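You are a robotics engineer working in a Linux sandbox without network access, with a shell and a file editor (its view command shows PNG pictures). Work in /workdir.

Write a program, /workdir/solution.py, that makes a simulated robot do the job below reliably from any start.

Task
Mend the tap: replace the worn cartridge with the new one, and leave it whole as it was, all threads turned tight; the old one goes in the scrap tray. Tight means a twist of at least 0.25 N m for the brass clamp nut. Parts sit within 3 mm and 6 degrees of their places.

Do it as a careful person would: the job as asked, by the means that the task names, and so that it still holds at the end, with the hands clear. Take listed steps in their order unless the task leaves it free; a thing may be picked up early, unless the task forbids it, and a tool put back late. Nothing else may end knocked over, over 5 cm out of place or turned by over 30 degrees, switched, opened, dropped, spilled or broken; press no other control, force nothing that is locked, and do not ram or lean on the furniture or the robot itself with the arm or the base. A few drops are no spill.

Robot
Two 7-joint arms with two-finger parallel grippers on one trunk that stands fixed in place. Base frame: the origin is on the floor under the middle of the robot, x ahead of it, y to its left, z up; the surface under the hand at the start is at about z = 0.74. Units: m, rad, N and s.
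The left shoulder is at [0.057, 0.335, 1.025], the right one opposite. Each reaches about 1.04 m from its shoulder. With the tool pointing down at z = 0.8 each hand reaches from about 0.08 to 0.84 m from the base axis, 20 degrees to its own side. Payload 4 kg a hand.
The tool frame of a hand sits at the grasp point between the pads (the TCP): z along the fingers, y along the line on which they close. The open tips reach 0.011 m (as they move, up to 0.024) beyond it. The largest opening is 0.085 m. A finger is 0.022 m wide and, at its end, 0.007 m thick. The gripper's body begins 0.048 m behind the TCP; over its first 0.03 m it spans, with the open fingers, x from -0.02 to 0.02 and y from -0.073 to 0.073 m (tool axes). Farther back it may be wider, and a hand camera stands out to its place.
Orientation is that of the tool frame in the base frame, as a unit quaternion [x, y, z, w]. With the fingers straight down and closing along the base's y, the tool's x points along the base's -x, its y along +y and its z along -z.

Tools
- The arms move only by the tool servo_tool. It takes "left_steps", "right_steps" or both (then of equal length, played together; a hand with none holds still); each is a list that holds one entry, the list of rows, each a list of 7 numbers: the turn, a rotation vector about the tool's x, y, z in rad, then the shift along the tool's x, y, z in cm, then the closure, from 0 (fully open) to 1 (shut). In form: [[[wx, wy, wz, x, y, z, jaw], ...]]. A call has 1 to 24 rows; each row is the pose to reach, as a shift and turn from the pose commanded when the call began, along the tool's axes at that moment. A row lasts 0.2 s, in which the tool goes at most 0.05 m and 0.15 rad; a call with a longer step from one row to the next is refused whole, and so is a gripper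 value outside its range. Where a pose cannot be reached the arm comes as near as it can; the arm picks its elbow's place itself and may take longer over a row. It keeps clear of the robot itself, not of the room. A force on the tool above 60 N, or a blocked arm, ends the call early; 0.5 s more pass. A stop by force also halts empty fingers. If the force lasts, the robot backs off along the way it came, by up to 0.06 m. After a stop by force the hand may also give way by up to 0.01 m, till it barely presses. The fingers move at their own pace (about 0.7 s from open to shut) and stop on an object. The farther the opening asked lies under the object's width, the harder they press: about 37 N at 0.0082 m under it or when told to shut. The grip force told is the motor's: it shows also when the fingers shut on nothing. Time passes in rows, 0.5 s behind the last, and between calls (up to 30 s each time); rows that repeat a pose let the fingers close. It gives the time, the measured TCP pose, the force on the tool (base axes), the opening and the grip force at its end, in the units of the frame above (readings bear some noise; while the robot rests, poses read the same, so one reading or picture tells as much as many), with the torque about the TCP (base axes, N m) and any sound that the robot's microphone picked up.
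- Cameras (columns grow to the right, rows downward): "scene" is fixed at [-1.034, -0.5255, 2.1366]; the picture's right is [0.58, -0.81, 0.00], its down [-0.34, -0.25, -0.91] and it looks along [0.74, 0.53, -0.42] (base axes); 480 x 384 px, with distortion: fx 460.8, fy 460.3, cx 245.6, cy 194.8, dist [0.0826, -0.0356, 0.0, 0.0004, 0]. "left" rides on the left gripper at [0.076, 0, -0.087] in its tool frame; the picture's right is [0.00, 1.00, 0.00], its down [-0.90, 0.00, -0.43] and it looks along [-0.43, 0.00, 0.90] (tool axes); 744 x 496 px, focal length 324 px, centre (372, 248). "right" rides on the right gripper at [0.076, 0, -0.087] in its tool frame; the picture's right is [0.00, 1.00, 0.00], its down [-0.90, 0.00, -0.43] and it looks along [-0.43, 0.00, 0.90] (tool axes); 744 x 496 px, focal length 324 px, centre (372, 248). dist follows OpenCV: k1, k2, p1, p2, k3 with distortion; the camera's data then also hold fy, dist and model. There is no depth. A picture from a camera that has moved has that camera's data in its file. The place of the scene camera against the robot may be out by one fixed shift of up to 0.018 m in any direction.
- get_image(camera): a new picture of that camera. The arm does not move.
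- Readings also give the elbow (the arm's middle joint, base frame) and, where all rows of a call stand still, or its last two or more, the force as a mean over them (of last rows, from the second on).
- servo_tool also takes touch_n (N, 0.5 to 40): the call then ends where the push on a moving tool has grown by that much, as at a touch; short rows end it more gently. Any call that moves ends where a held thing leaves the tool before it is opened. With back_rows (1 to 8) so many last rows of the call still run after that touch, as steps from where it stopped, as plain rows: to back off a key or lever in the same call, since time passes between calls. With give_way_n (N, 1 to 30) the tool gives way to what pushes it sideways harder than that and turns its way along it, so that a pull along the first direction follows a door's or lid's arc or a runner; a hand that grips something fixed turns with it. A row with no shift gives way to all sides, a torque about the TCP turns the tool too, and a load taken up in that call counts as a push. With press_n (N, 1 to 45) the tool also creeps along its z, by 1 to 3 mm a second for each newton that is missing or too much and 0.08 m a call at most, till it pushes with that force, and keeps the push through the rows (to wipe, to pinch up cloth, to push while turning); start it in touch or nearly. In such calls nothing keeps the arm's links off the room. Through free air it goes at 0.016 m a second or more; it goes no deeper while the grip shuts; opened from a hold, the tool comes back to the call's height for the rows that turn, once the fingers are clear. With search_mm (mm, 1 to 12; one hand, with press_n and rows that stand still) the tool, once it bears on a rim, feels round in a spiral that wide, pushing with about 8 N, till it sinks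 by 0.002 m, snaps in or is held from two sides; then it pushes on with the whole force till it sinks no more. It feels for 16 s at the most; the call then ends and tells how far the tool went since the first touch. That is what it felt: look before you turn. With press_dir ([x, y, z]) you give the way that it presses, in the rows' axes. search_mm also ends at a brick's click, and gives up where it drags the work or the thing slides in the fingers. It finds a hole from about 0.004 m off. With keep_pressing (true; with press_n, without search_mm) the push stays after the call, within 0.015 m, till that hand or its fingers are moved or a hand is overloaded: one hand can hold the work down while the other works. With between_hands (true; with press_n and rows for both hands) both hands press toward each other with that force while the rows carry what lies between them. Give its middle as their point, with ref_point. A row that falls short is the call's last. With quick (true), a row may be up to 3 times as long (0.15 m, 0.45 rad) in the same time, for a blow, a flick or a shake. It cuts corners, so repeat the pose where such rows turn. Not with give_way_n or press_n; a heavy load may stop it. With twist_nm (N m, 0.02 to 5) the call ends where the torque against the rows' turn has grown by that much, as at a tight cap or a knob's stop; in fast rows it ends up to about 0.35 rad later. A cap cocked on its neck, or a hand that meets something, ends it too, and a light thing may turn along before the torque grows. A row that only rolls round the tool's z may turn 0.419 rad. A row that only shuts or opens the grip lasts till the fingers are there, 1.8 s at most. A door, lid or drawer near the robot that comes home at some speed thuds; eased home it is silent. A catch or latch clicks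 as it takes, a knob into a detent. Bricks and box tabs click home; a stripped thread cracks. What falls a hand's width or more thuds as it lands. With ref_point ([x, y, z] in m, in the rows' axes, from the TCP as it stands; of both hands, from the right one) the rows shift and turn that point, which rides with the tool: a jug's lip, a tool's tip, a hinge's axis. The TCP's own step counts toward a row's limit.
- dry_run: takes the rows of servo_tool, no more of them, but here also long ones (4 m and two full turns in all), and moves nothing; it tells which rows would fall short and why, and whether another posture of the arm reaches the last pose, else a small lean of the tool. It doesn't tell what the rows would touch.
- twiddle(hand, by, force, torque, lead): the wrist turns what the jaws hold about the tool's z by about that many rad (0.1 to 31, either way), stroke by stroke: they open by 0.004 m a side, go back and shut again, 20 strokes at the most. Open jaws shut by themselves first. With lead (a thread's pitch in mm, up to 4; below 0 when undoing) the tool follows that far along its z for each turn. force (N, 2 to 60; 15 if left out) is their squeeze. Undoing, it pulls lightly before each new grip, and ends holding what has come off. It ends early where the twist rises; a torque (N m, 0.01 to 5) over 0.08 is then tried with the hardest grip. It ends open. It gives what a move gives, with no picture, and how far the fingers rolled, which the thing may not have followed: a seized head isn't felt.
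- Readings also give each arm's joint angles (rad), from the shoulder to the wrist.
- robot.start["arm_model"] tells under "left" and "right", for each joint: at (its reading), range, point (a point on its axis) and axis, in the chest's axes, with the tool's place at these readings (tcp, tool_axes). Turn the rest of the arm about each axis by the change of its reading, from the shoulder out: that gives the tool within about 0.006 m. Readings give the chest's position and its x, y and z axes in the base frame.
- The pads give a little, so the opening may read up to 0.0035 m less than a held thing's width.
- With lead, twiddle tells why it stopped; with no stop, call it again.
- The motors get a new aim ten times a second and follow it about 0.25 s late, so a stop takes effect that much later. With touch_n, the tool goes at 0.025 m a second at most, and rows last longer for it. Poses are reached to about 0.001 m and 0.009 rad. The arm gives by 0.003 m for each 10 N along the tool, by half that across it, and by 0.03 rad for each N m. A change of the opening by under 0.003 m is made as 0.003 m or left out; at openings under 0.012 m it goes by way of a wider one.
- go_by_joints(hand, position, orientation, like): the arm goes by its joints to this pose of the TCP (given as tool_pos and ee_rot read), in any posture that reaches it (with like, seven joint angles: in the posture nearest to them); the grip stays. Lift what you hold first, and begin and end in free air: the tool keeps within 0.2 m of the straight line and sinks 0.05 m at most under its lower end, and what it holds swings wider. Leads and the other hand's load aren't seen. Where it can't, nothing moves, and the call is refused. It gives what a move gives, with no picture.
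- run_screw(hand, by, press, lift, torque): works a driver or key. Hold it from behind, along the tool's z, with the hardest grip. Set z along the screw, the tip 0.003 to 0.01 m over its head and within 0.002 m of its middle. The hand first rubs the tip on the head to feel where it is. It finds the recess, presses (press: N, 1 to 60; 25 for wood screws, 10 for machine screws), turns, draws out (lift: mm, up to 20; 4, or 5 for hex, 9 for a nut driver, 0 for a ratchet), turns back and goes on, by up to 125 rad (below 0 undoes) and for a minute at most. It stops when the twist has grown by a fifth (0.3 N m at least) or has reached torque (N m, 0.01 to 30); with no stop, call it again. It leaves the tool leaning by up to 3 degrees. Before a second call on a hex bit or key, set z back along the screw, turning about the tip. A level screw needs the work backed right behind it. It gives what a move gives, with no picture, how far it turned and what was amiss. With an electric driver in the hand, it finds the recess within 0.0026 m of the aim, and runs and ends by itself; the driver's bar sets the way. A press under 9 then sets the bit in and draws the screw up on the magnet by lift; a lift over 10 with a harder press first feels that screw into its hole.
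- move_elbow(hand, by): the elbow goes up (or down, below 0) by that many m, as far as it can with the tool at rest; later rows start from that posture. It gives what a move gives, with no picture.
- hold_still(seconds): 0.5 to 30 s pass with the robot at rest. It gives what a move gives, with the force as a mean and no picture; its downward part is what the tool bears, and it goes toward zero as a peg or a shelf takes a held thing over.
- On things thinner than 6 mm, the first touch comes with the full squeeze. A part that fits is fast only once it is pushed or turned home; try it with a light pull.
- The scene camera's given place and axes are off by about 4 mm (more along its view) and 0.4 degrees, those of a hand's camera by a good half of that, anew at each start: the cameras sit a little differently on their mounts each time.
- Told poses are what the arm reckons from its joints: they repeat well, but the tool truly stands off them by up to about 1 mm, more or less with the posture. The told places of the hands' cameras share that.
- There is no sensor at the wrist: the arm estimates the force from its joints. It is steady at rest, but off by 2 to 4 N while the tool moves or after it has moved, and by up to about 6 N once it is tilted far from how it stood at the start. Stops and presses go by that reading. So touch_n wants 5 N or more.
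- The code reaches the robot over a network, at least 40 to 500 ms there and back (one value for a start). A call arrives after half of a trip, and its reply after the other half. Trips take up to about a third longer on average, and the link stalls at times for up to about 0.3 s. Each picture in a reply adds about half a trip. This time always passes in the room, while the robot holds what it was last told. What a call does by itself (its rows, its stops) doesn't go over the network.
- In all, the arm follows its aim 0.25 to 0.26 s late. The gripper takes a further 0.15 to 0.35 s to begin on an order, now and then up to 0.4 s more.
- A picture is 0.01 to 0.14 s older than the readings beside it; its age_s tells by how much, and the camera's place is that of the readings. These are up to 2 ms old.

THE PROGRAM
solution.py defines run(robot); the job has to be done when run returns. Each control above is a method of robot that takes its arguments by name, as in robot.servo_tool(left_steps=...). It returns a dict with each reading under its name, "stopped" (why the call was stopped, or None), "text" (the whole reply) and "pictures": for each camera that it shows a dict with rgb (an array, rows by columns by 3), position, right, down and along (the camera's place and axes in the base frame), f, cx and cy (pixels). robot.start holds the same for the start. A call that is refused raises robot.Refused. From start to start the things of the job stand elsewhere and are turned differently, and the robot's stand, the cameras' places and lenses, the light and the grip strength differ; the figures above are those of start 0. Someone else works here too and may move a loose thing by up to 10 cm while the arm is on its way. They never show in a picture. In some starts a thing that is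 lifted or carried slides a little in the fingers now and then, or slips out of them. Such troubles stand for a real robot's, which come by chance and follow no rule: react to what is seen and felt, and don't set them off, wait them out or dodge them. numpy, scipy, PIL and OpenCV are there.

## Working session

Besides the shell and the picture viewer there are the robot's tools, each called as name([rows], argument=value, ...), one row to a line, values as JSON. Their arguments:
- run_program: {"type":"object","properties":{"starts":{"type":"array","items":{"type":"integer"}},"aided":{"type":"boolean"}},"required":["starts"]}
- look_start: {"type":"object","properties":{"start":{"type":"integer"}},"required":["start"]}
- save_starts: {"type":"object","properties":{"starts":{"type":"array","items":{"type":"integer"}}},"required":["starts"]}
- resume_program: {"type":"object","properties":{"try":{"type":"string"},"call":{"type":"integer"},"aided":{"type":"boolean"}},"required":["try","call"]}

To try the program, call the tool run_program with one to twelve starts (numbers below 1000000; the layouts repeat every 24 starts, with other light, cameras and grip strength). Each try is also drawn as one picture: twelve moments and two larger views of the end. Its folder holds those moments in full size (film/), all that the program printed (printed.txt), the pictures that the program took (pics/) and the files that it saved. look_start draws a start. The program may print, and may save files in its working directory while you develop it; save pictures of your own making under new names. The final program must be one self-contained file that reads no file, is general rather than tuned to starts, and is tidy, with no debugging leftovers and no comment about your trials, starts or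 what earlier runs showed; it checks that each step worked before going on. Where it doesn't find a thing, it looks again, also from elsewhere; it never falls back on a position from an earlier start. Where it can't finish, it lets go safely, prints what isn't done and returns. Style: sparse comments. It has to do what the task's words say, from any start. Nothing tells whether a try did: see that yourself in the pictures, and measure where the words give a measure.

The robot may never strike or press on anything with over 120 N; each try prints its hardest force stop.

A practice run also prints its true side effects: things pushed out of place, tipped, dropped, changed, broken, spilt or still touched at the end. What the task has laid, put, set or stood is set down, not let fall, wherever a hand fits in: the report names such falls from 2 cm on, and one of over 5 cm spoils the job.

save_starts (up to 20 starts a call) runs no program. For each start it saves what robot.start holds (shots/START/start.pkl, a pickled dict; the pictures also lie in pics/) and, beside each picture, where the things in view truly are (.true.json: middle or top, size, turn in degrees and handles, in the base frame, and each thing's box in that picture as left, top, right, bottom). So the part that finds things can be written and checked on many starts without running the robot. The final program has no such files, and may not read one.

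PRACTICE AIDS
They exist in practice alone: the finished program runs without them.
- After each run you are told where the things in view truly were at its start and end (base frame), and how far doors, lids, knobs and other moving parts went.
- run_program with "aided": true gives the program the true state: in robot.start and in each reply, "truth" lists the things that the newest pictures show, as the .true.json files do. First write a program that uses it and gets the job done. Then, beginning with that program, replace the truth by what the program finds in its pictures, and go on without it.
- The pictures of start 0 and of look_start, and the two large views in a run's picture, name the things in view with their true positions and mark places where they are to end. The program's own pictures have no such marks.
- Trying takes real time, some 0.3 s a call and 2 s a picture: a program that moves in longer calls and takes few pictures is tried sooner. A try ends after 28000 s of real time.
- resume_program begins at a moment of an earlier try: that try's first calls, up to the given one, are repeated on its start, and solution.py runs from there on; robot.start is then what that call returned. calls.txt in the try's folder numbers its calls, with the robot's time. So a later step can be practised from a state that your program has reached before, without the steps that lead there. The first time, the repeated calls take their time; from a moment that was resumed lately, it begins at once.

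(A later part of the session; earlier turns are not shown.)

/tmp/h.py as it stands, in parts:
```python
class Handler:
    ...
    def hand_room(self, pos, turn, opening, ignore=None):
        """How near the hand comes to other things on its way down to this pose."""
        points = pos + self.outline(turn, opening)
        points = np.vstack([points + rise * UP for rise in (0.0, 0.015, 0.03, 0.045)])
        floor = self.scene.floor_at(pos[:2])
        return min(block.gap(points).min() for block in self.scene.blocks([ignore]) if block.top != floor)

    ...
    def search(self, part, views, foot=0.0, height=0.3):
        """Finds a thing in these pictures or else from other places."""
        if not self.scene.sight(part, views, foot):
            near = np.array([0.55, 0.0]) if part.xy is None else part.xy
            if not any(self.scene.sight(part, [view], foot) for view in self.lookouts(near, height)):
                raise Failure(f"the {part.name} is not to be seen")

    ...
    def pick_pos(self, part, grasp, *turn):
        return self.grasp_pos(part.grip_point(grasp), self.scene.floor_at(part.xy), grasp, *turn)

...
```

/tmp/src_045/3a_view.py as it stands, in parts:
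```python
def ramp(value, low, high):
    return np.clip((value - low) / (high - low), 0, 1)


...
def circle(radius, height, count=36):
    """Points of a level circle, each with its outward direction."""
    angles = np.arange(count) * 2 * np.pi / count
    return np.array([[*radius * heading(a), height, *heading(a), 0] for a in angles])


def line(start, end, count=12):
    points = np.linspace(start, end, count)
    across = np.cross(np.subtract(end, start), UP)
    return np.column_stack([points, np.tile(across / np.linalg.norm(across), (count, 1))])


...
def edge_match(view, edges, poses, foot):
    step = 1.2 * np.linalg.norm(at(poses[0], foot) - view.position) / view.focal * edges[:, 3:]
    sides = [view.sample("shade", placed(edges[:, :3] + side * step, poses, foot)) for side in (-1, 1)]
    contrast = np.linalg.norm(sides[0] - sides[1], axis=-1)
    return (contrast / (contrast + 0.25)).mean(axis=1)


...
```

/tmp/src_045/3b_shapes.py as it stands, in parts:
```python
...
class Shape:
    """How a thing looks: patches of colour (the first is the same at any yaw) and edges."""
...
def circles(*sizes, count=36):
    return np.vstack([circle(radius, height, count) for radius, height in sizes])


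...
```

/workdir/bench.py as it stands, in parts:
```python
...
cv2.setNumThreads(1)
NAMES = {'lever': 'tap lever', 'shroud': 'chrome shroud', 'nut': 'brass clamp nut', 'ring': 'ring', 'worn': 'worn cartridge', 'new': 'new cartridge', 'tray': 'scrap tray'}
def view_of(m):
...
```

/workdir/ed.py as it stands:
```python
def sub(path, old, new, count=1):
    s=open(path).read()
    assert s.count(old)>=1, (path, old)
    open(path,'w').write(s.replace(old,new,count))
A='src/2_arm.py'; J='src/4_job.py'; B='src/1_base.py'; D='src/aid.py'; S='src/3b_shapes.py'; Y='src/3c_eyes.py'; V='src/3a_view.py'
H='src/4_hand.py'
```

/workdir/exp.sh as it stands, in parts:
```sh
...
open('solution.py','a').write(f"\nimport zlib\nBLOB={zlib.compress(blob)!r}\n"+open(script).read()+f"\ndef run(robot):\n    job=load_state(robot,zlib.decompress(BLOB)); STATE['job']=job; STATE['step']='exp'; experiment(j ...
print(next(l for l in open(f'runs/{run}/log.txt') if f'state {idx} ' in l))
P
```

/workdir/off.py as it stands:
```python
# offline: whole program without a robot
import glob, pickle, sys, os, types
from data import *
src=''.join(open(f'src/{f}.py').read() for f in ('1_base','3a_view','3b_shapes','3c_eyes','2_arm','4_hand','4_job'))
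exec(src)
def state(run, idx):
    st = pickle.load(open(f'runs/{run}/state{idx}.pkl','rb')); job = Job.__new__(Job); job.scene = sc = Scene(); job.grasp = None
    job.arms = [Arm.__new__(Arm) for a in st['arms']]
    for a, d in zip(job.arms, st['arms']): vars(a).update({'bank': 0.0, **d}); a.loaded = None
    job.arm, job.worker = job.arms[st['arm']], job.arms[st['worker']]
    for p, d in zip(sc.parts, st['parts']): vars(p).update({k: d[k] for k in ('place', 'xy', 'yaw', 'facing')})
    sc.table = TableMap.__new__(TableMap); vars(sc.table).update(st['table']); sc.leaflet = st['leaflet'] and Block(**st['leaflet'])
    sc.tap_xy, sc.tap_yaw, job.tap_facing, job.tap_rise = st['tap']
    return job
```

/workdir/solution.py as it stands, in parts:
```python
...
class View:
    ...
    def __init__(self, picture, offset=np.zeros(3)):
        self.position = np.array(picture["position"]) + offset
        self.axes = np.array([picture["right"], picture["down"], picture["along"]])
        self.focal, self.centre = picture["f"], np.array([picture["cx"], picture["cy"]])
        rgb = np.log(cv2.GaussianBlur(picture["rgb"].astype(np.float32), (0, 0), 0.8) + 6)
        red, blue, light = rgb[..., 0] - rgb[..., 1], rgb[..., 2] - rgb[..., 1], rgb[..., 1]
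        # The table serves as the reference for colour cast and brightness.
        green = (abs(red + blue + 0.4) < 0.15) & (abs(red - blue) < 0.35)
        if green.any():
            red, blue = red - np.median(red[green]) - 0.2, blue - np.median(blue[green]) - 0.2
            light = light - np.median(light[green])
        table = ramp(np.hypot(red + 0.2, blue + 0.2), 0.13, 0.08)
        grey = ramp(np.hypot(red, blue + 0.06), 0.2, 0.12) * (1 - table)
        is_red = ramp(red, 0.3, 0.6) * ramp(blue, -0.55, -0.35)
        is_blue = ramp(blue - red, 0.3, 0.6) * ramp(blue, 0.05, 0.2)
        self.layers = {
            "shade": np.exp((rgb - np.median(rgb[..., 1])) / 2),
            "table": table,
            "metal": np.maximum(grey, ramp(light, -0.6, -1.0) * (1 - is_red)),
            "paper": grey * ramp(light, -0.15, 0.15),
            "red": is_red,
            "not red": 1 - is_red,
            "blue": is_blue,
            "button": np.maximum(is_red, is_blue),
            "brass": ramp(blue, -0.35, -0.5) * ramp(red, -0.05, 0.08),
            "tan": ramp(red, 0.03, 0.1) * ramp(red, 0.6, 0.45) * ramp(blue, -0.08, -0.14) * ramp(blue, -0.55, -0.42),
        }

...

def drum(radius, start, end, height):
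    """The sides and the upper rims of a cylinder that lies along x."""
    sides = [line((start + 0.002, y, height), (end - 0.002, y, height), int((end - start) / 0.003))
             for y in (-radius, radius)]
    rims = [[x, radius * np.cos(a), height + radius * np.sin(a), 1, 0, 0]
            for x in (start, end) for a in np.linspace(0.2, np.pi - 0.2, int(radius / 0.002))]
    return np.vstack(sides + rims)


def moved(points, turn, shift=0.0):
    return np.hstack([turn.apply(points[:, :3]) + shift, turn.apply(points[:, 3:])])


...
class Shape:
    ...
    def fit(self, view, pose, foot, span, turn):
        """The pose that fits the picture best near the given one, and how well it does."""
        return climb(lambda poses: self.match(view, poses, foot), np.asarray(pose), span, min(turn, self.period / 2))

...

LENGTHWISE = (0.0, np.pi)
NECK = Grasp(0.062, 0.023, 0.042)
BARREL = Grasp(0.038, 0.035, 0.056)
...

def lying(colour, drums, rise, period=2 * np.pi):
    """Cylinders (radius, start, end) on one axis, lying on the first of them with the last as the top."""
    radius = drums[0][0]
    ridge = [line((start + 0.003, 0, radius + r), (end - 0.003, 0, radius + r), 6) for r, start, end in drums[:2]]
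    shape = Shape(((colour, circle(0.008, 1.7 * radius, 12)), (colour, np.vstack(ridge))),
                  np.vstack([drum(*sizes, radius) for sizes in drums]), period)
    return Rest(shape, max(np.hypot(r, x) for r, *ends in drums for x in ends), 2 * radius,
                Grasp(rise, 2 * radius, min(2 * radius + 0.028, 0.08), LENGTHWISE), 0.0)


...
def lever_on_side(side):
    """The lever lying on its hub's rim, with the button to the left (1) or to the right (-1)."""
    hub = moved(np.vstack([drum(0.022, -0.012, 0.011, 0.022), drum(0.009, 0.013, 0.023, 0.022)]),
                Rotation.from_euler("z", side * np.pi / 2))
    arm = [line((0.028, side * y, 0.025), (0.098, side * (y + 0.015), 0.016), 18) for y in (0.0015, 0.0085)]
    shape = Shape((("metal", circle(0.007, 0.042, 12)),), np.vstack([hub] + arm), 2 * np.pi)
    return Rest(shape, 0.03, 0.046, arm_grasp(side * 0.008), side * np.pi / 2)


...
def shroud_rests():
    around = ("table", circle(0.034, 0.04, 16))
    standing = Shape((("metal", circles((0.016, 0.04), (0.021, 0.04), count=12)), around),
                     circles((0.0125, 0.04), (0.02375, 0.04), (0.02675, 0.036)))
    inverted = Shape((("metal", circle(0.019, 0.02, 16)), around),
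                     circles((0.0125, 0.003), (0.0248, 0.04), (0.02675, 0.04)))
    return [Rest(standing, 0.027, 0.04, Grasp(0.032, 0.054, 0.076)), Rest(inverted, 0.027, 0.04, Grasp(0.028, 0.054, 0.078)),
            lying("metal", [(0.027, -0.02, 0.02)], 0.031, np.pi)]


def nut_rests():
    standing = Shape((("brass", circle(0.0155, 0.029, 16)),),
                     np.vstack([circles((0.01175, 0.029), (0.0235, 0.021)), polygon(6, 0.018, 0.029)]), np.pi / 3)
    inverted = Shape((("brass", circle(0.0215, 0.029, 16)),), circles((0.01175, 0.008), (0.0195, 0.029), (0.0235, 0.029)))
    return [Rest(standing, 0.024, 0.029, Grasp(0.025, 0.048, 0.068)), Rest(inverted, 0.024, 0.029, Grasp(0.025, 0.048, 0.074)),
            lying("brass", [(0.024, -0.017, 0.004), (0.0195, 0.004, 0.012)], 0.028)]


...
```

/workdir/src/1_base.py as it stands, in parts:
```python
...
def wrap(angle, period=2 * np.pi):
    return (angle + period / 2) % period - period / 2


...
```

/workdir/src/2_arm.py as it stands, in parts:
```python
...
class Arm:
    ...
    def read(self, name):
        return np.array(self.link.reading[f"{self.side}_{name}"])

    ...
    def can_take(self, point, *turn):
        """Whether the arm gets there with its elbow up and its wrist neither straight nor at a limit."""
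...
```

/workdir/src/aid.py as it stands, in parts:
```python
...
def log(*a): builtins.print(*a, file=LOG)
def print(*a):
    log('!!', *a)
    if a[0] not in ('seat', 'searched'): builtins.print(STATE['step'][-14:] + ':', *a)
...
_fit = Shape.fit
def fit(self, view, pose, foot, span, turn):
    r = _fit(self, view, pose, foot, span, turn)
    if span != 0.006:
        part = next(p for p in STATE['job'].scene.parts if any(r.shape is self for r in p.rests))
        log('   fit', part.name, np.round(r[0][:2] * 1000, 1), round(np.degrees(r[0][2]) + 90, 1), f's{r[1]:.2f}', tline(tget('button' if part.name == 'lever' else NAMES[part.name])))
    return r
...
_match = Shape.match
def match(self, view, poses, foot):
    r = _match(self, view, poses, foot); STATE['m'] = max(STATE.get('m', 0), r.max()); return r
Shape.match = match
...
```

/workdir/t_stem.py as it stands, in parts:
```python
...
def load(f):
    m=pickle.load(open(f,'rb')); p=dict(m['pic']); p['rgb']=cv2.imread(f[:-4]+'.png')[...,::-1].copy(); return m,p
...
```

View /workdir/v/a.png

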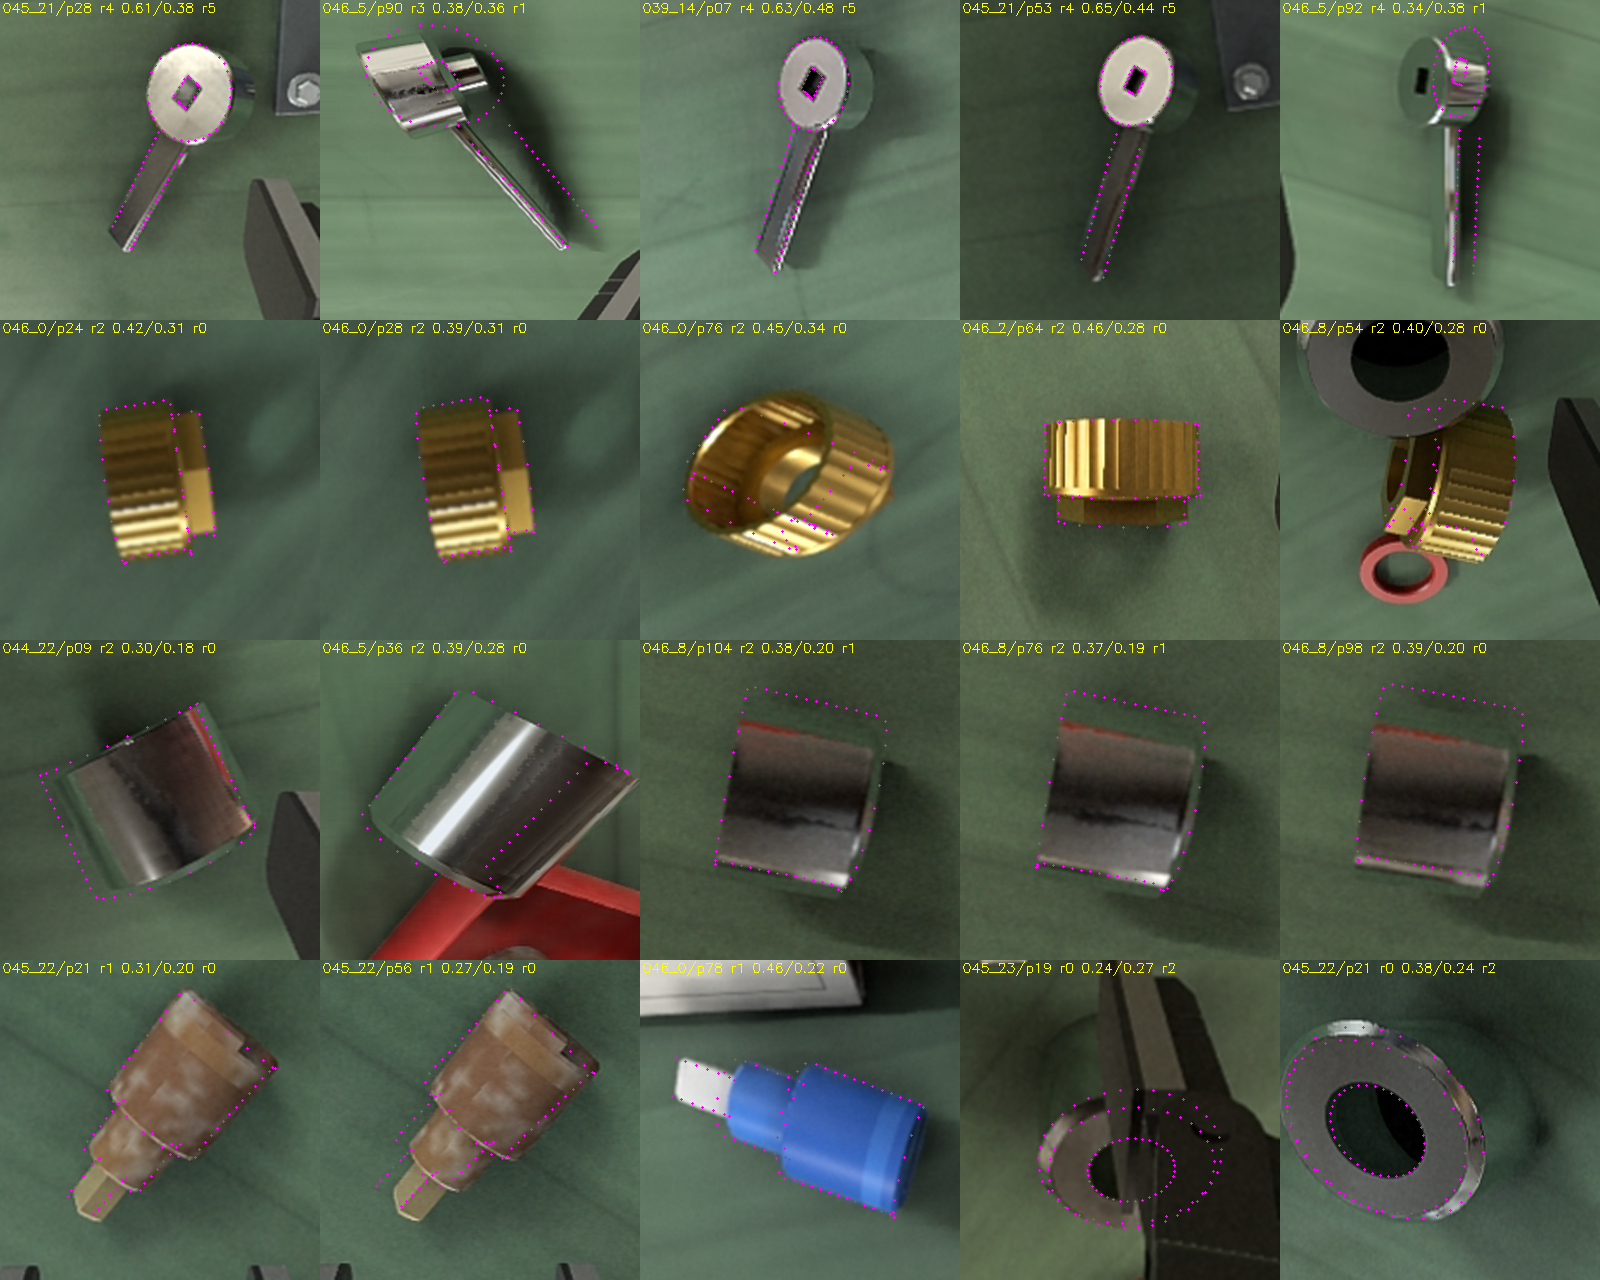

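```bash
cd /workdir && cat > /tmp/e.py <<'P'
from ed import *
s=open(V).read(); a=s.index("def drum"); b=s.index("def moved")
open(V,'w').write(s[:a]+'''def drum(radius, start, end, height, arc=np.pi / 2):
    """The outline, from above, of a cylinder that lies along x and shows `arc` to either side of its ridge."""
    side, level = radius * np.sin(arc), height + radius * np.cos(arc)
    sides = [line((start + 0.002, y, level), (end - 0.002, y, level), int((end - start) / 0.003)) for y in (-side, side)]
    rims = [[x, radius * np.sin(a), height + radius * np.cos(a), 1, 0, 0]
            for x in (start, end)[start > 0:] for a in np.linspace(-0.85, 0.85, int(radius / 0.002)) * arc]
    return np.vstack(sides + rims)


'''+s[b:])
sub(S,'''    def match(self, view, poses, foot):
        return edge_match(view, self.edges, poses, foot) * ''','''    def match(self, view, poses, foot, reach=0.0):
        return edge_match(view, self.edges, poses, foot, reach) * ''')
sub(S,'''    def fit(self, view, pose, foot, span, turn):''','''    def fit(self, view, pose, foot, span, turn, reach=0.0):''')
sub(S,"self.match(view, poses, foot), np.asarray(pose), span, min(turn, self.period / 2))","self.match(view, poses, foot, reach), np.asarray(pose), span, min(turn, self.period / 2))")
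sub(S,"self.fit(view, best, foot, 0.006, 0.3)","self.fit(view, best, foot, 0.006, 0.3, 0.0013)")
sub(S,"def lying(colour, drums, rise, period=2 * np.pi):","def lying(colour, drums, rise, period=2 * np.pi, arc=np.pi / 2):")
sub(S,"drum(*sizes, radius) for","drum(*sizes, radius, arc) for")
sub(S,'''0.031, np.pi)]''','''0.031, np.pi, CHROME_ARC)]''')
sub(S,"drum(0.022, -0.012, 0.011, 0.022), drum(0.009, 0.013, 0.023, 0.022)","drum(0.022, -0.012, 0.011, 0.022, CHROME_ARC), drum(0.009, 0.013, 0.023, 0.022)")
sub(S,"LENGTHWISE = (0.0, np.pi)\n","CHROME_ARC = 0.87   # farther from its ridge, a chrome cylinder mirrors the table\nLENGTHWISE = (0.0, np.pi)\n")
sub(S,'''Shape((("brass", circle(0.0155, 0.029, 16)),),''','''Shape((("brass", circle(0.0155, 0.029, 16)), ("not brass", circle(0.003, 0.025, 6))),''')
sub(S,'''    inverted = Shape((("brass", circle(0.0215, 0.029, 16)),), circles((0.01175, 0.008), (0.0195, 0.029), (0.0235, 0.029)))''','''    inverted = Shape((("brass", circle(0.0215, 0.029, 16)), ("not brass", circle(0.003, 0.006, 6))),
                     circles((0.01175, 0.008), (0.0205, 0.029), (0.0235, 0.029)))''')
sub(V,'''            "brass": ramp(blue, -0.35, -0.5) * ramp(red, -0.05, 0.08),
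''','''            "brass": brass,
            "not brass": 1 - brass,
''')
sub(V,'''        self.layers = {''','''        brass = ramp(blue, -0.35, -0.5) * ramp(red, -0.05, 0.08)
        self.layers = {''')
sub(D,'''def fit(self, view, pose, foot, span, turn):
    r = _fit(self, view, pose, foot, span, turn)''','''def fit(self, view, pose, foot, span, *a):
    r = _fit(self, view, pose, foot, span, *a)''')
sub(D,'''def match(self, view, poses, foot):
    r = _match(self, view, poses, foot);''','''def match(self, *a):
    r = _match(self, *a);''')
P
python /tmp/e.py; KEYS=nut,shroud,worn python bench.py '046*,045_start2*,044_start22'
python - <<'P'
from off import *
def why(run,pic,key,rest,xy,yaw):
    job=state(run,8); sc=job.scene; m=load(f'runs/{run}/{pic}.pkl')
    for p in sc.parts: p.place,p.xy,p.yaw,p.facing=m['parts'][p.name]
    part=getattr(sc,key); part.rest=part.rests[rest]; part.place='table'; print(run,key,[(p.name[:4],p.place,np.round(p.xy,3)) for p in sc.parts if p.place=='table' and np.linalg.norm(p.xy-part.xy)<.15],np.round(sc.tap_xy,3),np.degrees(wrap(part.yaw)))
    g=part.rest.grasp
    for arm in job.arms:
        for f in part.yaw+np.array(g.turns[:1]+(np.pi,)):
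            print(' ',arm.side,round(np.degrees(wrap(f))),[(int(arm.can_take(job.pick_pos(part,g,f,l),f,l)),round(1000*job.hand_room(job.pick_pos(part,g,f,l),(f,l),g.opening,part))) for l in (-.75,-.45,-.15,0,.15,.45,.75)])
import re
for run,name,key,rest in (('046_start0','lever','lever',0),('046_start5','shroud','shroud',2),('046_start5','new cartridge','new',1)):
    L=open(f'runs/{run}/log.txt').read(); i=L.index(f'the {name} is out of reach'); pic=re.search(r'pic (p\d+)',L[i:])[1]
    why(run,pic,key,rest,0,0)
P
```

```text
nut    r0 far  n  17 score [0.58 0.59 0.62] wrong [0.38 0.55] lost   0 low   0 err [6.4 9.3 9.5] 0.3s
nut    r0 near n  20 score [0.27 0.33 0.65] wrong [0.33 0.45] lost   2 low   2 err [1.7 3.5 4.4] 0.2s
nut    r1 far  n  24 score [0.57 0.58 0.66] wrong [0.51 0.56] lost   0 low   0 err [1.9 9.2 9.4] 0.3s
nut    r1 near n  15 score [0.61 0.65 0.7 ] wrong [0.47 0.56] lost   0 low   0 err [1.9 2.9 3.1] 0.3s
nut    r2 far  n  11 score [0.35 0.35 0.39] wrong [0.25 0.35] lost   0 low   0 err [ 4.6 11.6 12.9] 0.2s
nut    r2 near n  18 score [0.36 0.42 0.48] wrong [0.26 0.39] lost   0 low   0 err [ 2.8 10.  14.9] 0.2s
shroud r0 far  n  34 score [0.4  0.52 0.6 ] wrong [0.4  0.57] lost   0 low   0 err [3.6 7.5 7.7] 0.3s
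shroud r0 near n  52 score [0.25 0.48 0.62] wrong [0.38 0.5 ] lost   1 low   1 err [2.1 6.1 7.1] 0.4s
shroud r2 far  n  44 score [0.45 0.48 0.57] wrong [0.31 0.4 ] lost   0 low   0 err [ 5.6 15.5 17.5] 0.3s
shroud r2 near n  49 score [0.39 0.44 0.57] wrong [0.26 0.35] lost   0 low   0 err [ 3.2  7.4 70.4] 0.3s
worn   r0 far  n  78 score [0.33 0.33 0.42] wrong [0.32 0.45] lost   9 low   5 err [ 4.3 10.3 11.8] 0.3s
worn   r0 near n  21 score [0.32 0.37 0.45] wrong [0.3  0.37] lost   0 low   1 err [2.7 6.4 6.7] 0.3s
worn   r1 far  n  19 score [0.29 0.31 0.39] wrong [0.23 0.27] lost   0 low   3 err [ 3.7  8.1 21.1] 0.3s
worn   r1 near n   9 score [0.32 0.33 0.37] wrong [0.24 0.25] lost   0 low   1 err [2.3 2.7 2.8] 0.3s
046_start0 lever [('leve', 'table', array([0.542, 0.105]))] [0.646 0.15 ] 173.45766731108702
  left 173 [(0, 0), (0, 0), (0, 0), (0, 0), (0, 0), (0, 0), (0, -1)]
  left -7 [(0, -1), (1, 0), (1, 0), (1, 0), (1, 0), (0, 0), (0, 0)]
  right 173 [(1, 0), (1, 0), (1, 0), (1, 0), (1, 0), (0, 0), (0, -1)]
  right -7 [(0, -1), (0, 0), (1, 0), (1, 0), (1, 0), (1, 0), (1, 0)]
046_start5 shroud [('shro', 'table', array([ 0.726, -0.017])), ('new ', 'table', array([0.614, 0.03 ])), ('scra', 'table', array([ 0.722, -0.122]))] [0.645 0.199] 33.23155211758775
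  left 33 [(0, 3), (0, 1), (0, 1), (0, 1), (0, 2), (1, 3), (1, -3)]
  left -147 [(1, -3), (1, 3), (0, 2), (0, 1), (0, 1), (0, 1), (0, 3)]
  right 33 [(0, 3), (0, 1), (0, 1), (0, 1), (1, 2), (1, 3), (0, -3)]
  right -147 [(0, -3), (0, 3), (0, 2), (0, 1), (0, 1), (0, 1), (0, 3)]
046_start5 new [('new ', 'table', array([0.718, 0.142]))] [0.645 0.199] -107.77124618796427
  left -108 [(1, 0), (1, 0), (1, -2), (1, -7), (1, -11), (1, -10), (0, -10)]
  left 72 [(0, -10), (1, -10), (1, -11), (1, -7), (1, -2), (1, 0), (1, 0)]
  right -108 [(0, 0), (0, 0), (0, -2), (0, -7), (0, -11), (0, -10), (0, -10)]
  right 72 [(0, -10), (0, -10), (0, -11), (0, -7), (0, -2), (1, 0), (1, 0)]
```

```bash
cd /workdir && ls && wc -l src/* && cat build.sh drop.sh && cat src/1_base.py src/3a_view.py
```

```text
bench.py
build.sh
crops.py
data.py
dev.py
drop.sh
ed.py
exp.sh
exp_drop.py
keep
layouts.py
lib0.py
mont.py
off.py
old_job.py
pics
rec.sh
runs
sec.sh
shots
show.py
solution.py
src
start0
stat_sight.py
t1.py
t2.py
t3.py
t4.py
t5.py
t6.py
t7.py
t_bias.py
t_spout.py
t_stem.py
tr.sh
v
  113 src/1_base.py
  185 src/2_arm.py
  111 src/3a_view.py
  166 src/3b_shapes.py
  158 src/3c_eyes.py
  319 src/4_hand.py
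  367 src/4_job.py
  136 src/aid.py
 1555 total
#!/bin/bash
cd /workdir
case $1 in
 aid) cat src/1_base.py src/3a_view.py src/3b_shapes.py src/3c_eyes.py src/2_arm.py src/4_hand.py src/4_job.py src/aid.py > solution.py;;
 final) cat src/1_base.py src/3a_view.py src/3b_shapes.py src/3c_eyes.py src/2_arm.py src/4_hand.py src/4_job.py > solution.py;;
esac
python -c "import ast;ast.parse(open('solution.py').read())"; python -m pyflakes solution.py 2>/dev/null
#!/bin/bash
./build.sh aid; echo "$1" >> solution.py; cat exp_drop.py >> solution.py
"""Replaces the worn cartridge of a mixer tap, using the hand cameras and touch."""
from dataclasses import dataclass

import cv2
import numpy as np
from scipy.spatial.transform import Rotation

TABLE = 0.74
FULL_OPENING = 0.085
UPPER_ARM = 0.421
FOREARM = 0.314
WRIST_TO_TCP = 0.3095
TCP_TO_PINCH = 0.01
UP = np.array([0.0, 0.0, 1.0])

# Heights above the table.
BODY_TOP = 0.124
STEM_TOP = 0.167
BUTTON_TOP = 0.185
PLATE_TOP = 0.008
TRAY_FLOOR = 0.004
TRAY_RIM = 0.028
LEAFLET_HEIGHT = 0.265
LEAFLET_RUN = 0.147
LEAFLET_HALF = (0.0965, 0.21)

THREAD_LEAD = 0.0015 / (2 * np.pi)
THREAD_ANGLE = 6 * np.pi
GOOD_MATCH = 0.34
LEANS = (0.0, 0.15, 0.3, 0.45, 0.6, 0.75)
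TIPPING_ANGLE = 0.82


class Failure(Exception):
    """A step did not work."""


def wrap(angle, period=2 * np.pi):
    return (angle + period / 2) % period - period / 2


def heading(angle):
    return np.array([np.cos(angle), np.sin(angle)])


def at(xy, height):
    return np.array([xy[0], xy[1], TABLE + height])


def steps_between(start, end, step=0.03):
    count = int(np.ceil(np.linalg.norm(end - start) / step - 0.01))
    return [start + (end - start) * (k + 1) / count for k in range(count)]


def frame(facing, lean=0.0, bank=0.0):
    """Tool pointing down, its camera toward `facing`; its tips lean that way by `lean` and to the left by `bank`."""
    return Rotation.from_euler("ZYX", [facing, -lean, np.pi + bank])


def tipped(facing, direction, angle):
    """The turn (facing, lean, bank) in which the tips lean toward `direction`."""
    return (facing, *angle * heading(direction - facing))


def tip_length(opening):
    """How far the finger tips reach beyond the TCP."""
    return np.sqrt(0.0569 ** 2 - (opening / 2 - 0.0064) ** 2) - 0.0333


def hand_points(opening):
    """Points on the hand's outline, in the tool frame."""
    half, tip = opening / 2, tip_length(opening)
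    knuckle = 0.063 + 0.12 * opening
    slabs = [((-0.011, 0.0, 0.011), (half, half + 0.007), (tip, tip - 0.015, tip - 0.03)),
             ((-0.013, 0.0, 0.013), (half, half + 0.018), (tip - 0.035,)),
             ((-0.02, 0.0, 0.02), (half, half + 0.018, (half + 0.018 + knuckle) / 2), (-0.03,)),
             ((-0.02, 0.0, 0.02), (0.0, 0.02, 0.04, knuckle), (-0.05, -0.08)),
             ((-0.057, 0.06, 0.08, 0.1), (0.0, 0.022), (-0.082, -0.12)),
             ((-0.045, 0.045, 0.085), (0.0, 0.045), (-0.15, -0.2)),
             ((-0.05, 0.05), (0.05,), (-0.25, -0.31))]
    return np.array([(x, side * y, z) for xs, ys, zs in slabs
                     for x in xs for y in ys for z in zs for side in (-1, 1)])


@dataclass
class Block:
    """An obstacle standing on the table: a rounded rectangle whose top may slope along its yaw."""
    xy: np.ndarray
    top: float
    radius: float = 0.0
    yaw: float = 0.0
    half: tuple = (0.0, 0.0)
    slope: float = 0.0

    def local(self, points):
        along = heading(self.yaw)
        offset = points[..., :2] - self.xy
        return offset @ along, offset @ np.array([-along[1], along[0]])

    def distance(self, points):
        u, v = self.local(points)
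        return np.hypot(np.maximum(abs(u) - self.half[0], 0),
                        np.maximum(abs(v) - self.half[1], 0)) - self.radius

    def height(self, points, margin=0.0):
        from_front = np.maximum(self.half[0] - self.local(points)[0] + margin, 0)
        return TABLE + (np.minimum(self.top, self.slope * from_front) if self.slope else self.top)

    def gap(self, points):
        above = (points[..., 2] - self.height(points)) / np.hypot(1, self.slope)
        return np.maximum(self.distance(points), above)




def ramp(value, low, high):
    return np.clip((value - low) / (high - low), 0, 1)


class View:
    """A picture with its camera's place, split into layers of colour."""

    def __init__(self, picture, offset=np.zeros(3)):
        self.position = np.array(picture["position"]) + offset
        self.axes = np.array([picture["right"], picture["down"], picture["along"]])
        self.focal, self.centre = picture["f"], np.array([picture["cx"], picture["cy"]])
        rgb = np.log(cv2.GaussianBlur(picture["rgb"].astype(np.float32), (0, 0), 0.8) + 6)
        red, blue, light = rgb[..., 0] - rgb[..., 1], rgb[..., 2] - rgb[..., 1], rgb[..., 1]
        # The table serves as the reference for colour cast and brightness.
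        green = (abs(red + blue + 0.4) < 0.15) & (abs(red - blue) < 0.35)
        if green.any():
            red, blue = red - np.median(red[green]) - 0.2, blue - np.median(blue[green]) - 0.2
            light = light - np.median(light[green])
        table = ramp(np.hypot(red + 0.2, blue + 0.2), 0.13, 0.08)
        grey = ramp(np.hypot(red, blue + 0.06), 0.2, 0.12) * (1 - table)
        is_red = ramp(red, 0.3, 0.6) * ramp(blue, -0.55, -0.35)
        is_blue = ramp(blue - red, 0.3, 0.6) * ramp(blue, 0.05, 0.2)
        brass = ramp(blue, -0.35, -0.5) * ramp(red, -0.05, 0.08)
        self.layers = {
            "shade": np.exp((rgb - np.median(rgb[..., 1])) / 2),
            "table": table,
            "metal": np.maximum(grey, ramp(light, -0.6, -1.0) * (1 - is_red)),
            "paper": grey * ramp(light, -0.15, 0.15),
            "red": is_red,
            "not red": 1 - is_red,
            "blue": is_blue,
            "button": np.maximum(is_red, is_blue),
            "brass": brass,
            "not brass": 1 - brass,
            "tan": ramp(red, 0.03, 0.1) * ramp(red, 0.6, 0.45) * ramp(blue, -0.08, -0.14) * ramp(blue, -0.55, -0.42),
        }

    def sample(self, layer, points):
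        """The layer where these points of the room show; nothing outside the picture."""
        seen = (points - self.position) @ self.axes.T
        pixels = self.centre + self.focal * seen[..., :2] / np.maximum(seen[..., 2:], 1e-3)
        flat = np.clip(pixels, -9, 9999).reshape(-1, 2).astype(np.float32)
        padded = np.pad(flat, ((0, -len(flat) % 1024), (0, 0))).reshape(-1, 1024, 2)
        image = self.layers[layer]
        border = cv2.BORDER_REPLICATE if layer == "shade" else cv2.BORDER_CONSTANT
        values = cv2.remap(image, padded, None, cv2.INTER_LINEAR, borderMode=border)
        return values.reshape(-1, *image.shape[2:])[:len(flat)].reshape(points.shape[:-1] + image.shape[2:])


def circle(radius, height, count=36):
    """Points of a level circle, each with its outward direction."""
    angles = np.arange(count) * 2 * np.pi / count
    return np.array([[*radius * heading(a), height, *heading(a), 0] for a in angles])


def line(start, end, count=12):
    points = np.linspace(start, end, count)
    across = np.cross(np.subtract(end, start), UP)
    return np.column_stack([points, np.tile(across / np.linalg.norm(across), (count, 1))])


def polygon(sides, apothem, height, count=6):
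    half = 0.8 * apothem * np.tan(np.pi / sides)
    side = line((apothem, -half, height), (apothem, half, height), count)
    return np.vstack([moved(side, Rotation.from_euler("z", 2 * np.pi * k / sides)) for k in range(sides)])


def drum(radius, start, end, height, arc=np.pi / 2):
    """The outline, from above, of a cylinder that lies along x and shows `arc` to either side of its ridge."""
    side, level = radius * np.sin(arc), height + radius * np.cos(arc)
    sides = [line((start + 0.002, y, level), (end - 0.002, y, level), int((end - start) / 0.003)) for y in (-side, side)]
    rims = [[x, radius * np.sin(a), height + radius * np.cos(a), 1, 0, 0]
            for x in (start, end)[start > 0:] for a in np.linspace(-0.85, 0.85, int(radius / 0.002)) * arc]
    return np.vstack(sides + rims)


def moved(points, turn, shift=0.0):
    return np.hstack([turn.apply(points[:, :3]) + shift, turn.apply(points[:, 3:])])


def placed(points, poses, foot):
    """Points of a thing in the base frame, for each of its poses (x, y, yaw)."""
    cos, sin = np.cos(poses[:, 2:]), np.sin(poses[:, 2:])
    x, y, z = points[:, :3].T
    return np.stack([poses[:, :1] + cos * x - sin * y, poses[:, 1:2] + sin * x + cos * y,
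                     TABLE + foot + z + 0 * cos], axis=-1)


def edge_match(view, edges, poses, foot, reach=0.0):
    """How much more the picture changes across these edges than along them, within `reach` or a pixel."""
    step = max(1.2 * np.linalg.norm(at(poses[0], foot) - view.position) / view.focal, reach)

    def contrast(directions):
        sides = [view.sample("shade", placed(edges[:, :3] + side * directions, poses, foot)) for side in (-step, step)]
        return np.linalg.norm(sides[0] - sides[1], axis=-1)
    excess = np.maximum(contrast(edges[:, 3:]) - contrast(np.cross(edges[:, 3:], UP)), 0)
    return (excess / (excess + 0.15)).mean(axis=1)


def climb(score, pose, span, turn=0.0):
    """The best pose within about `span` and `turn` of the given one, and its score."""
    for _ in range(3):
        shifts = np.linspace(-span, span, 17)
        for steps in ((shifts, shifts, 0), (0, 0, np.linspace(-turn, turn, 61))):
            poses = pose + np.stack(np.meshgrid(*steps), axis=-1).reshape(-1, 3)
            scores = score(poses)
            pose = poses[scores.argmax()]
        span, turn = span / 3, turn / 3
    return pose, scores.max()
```

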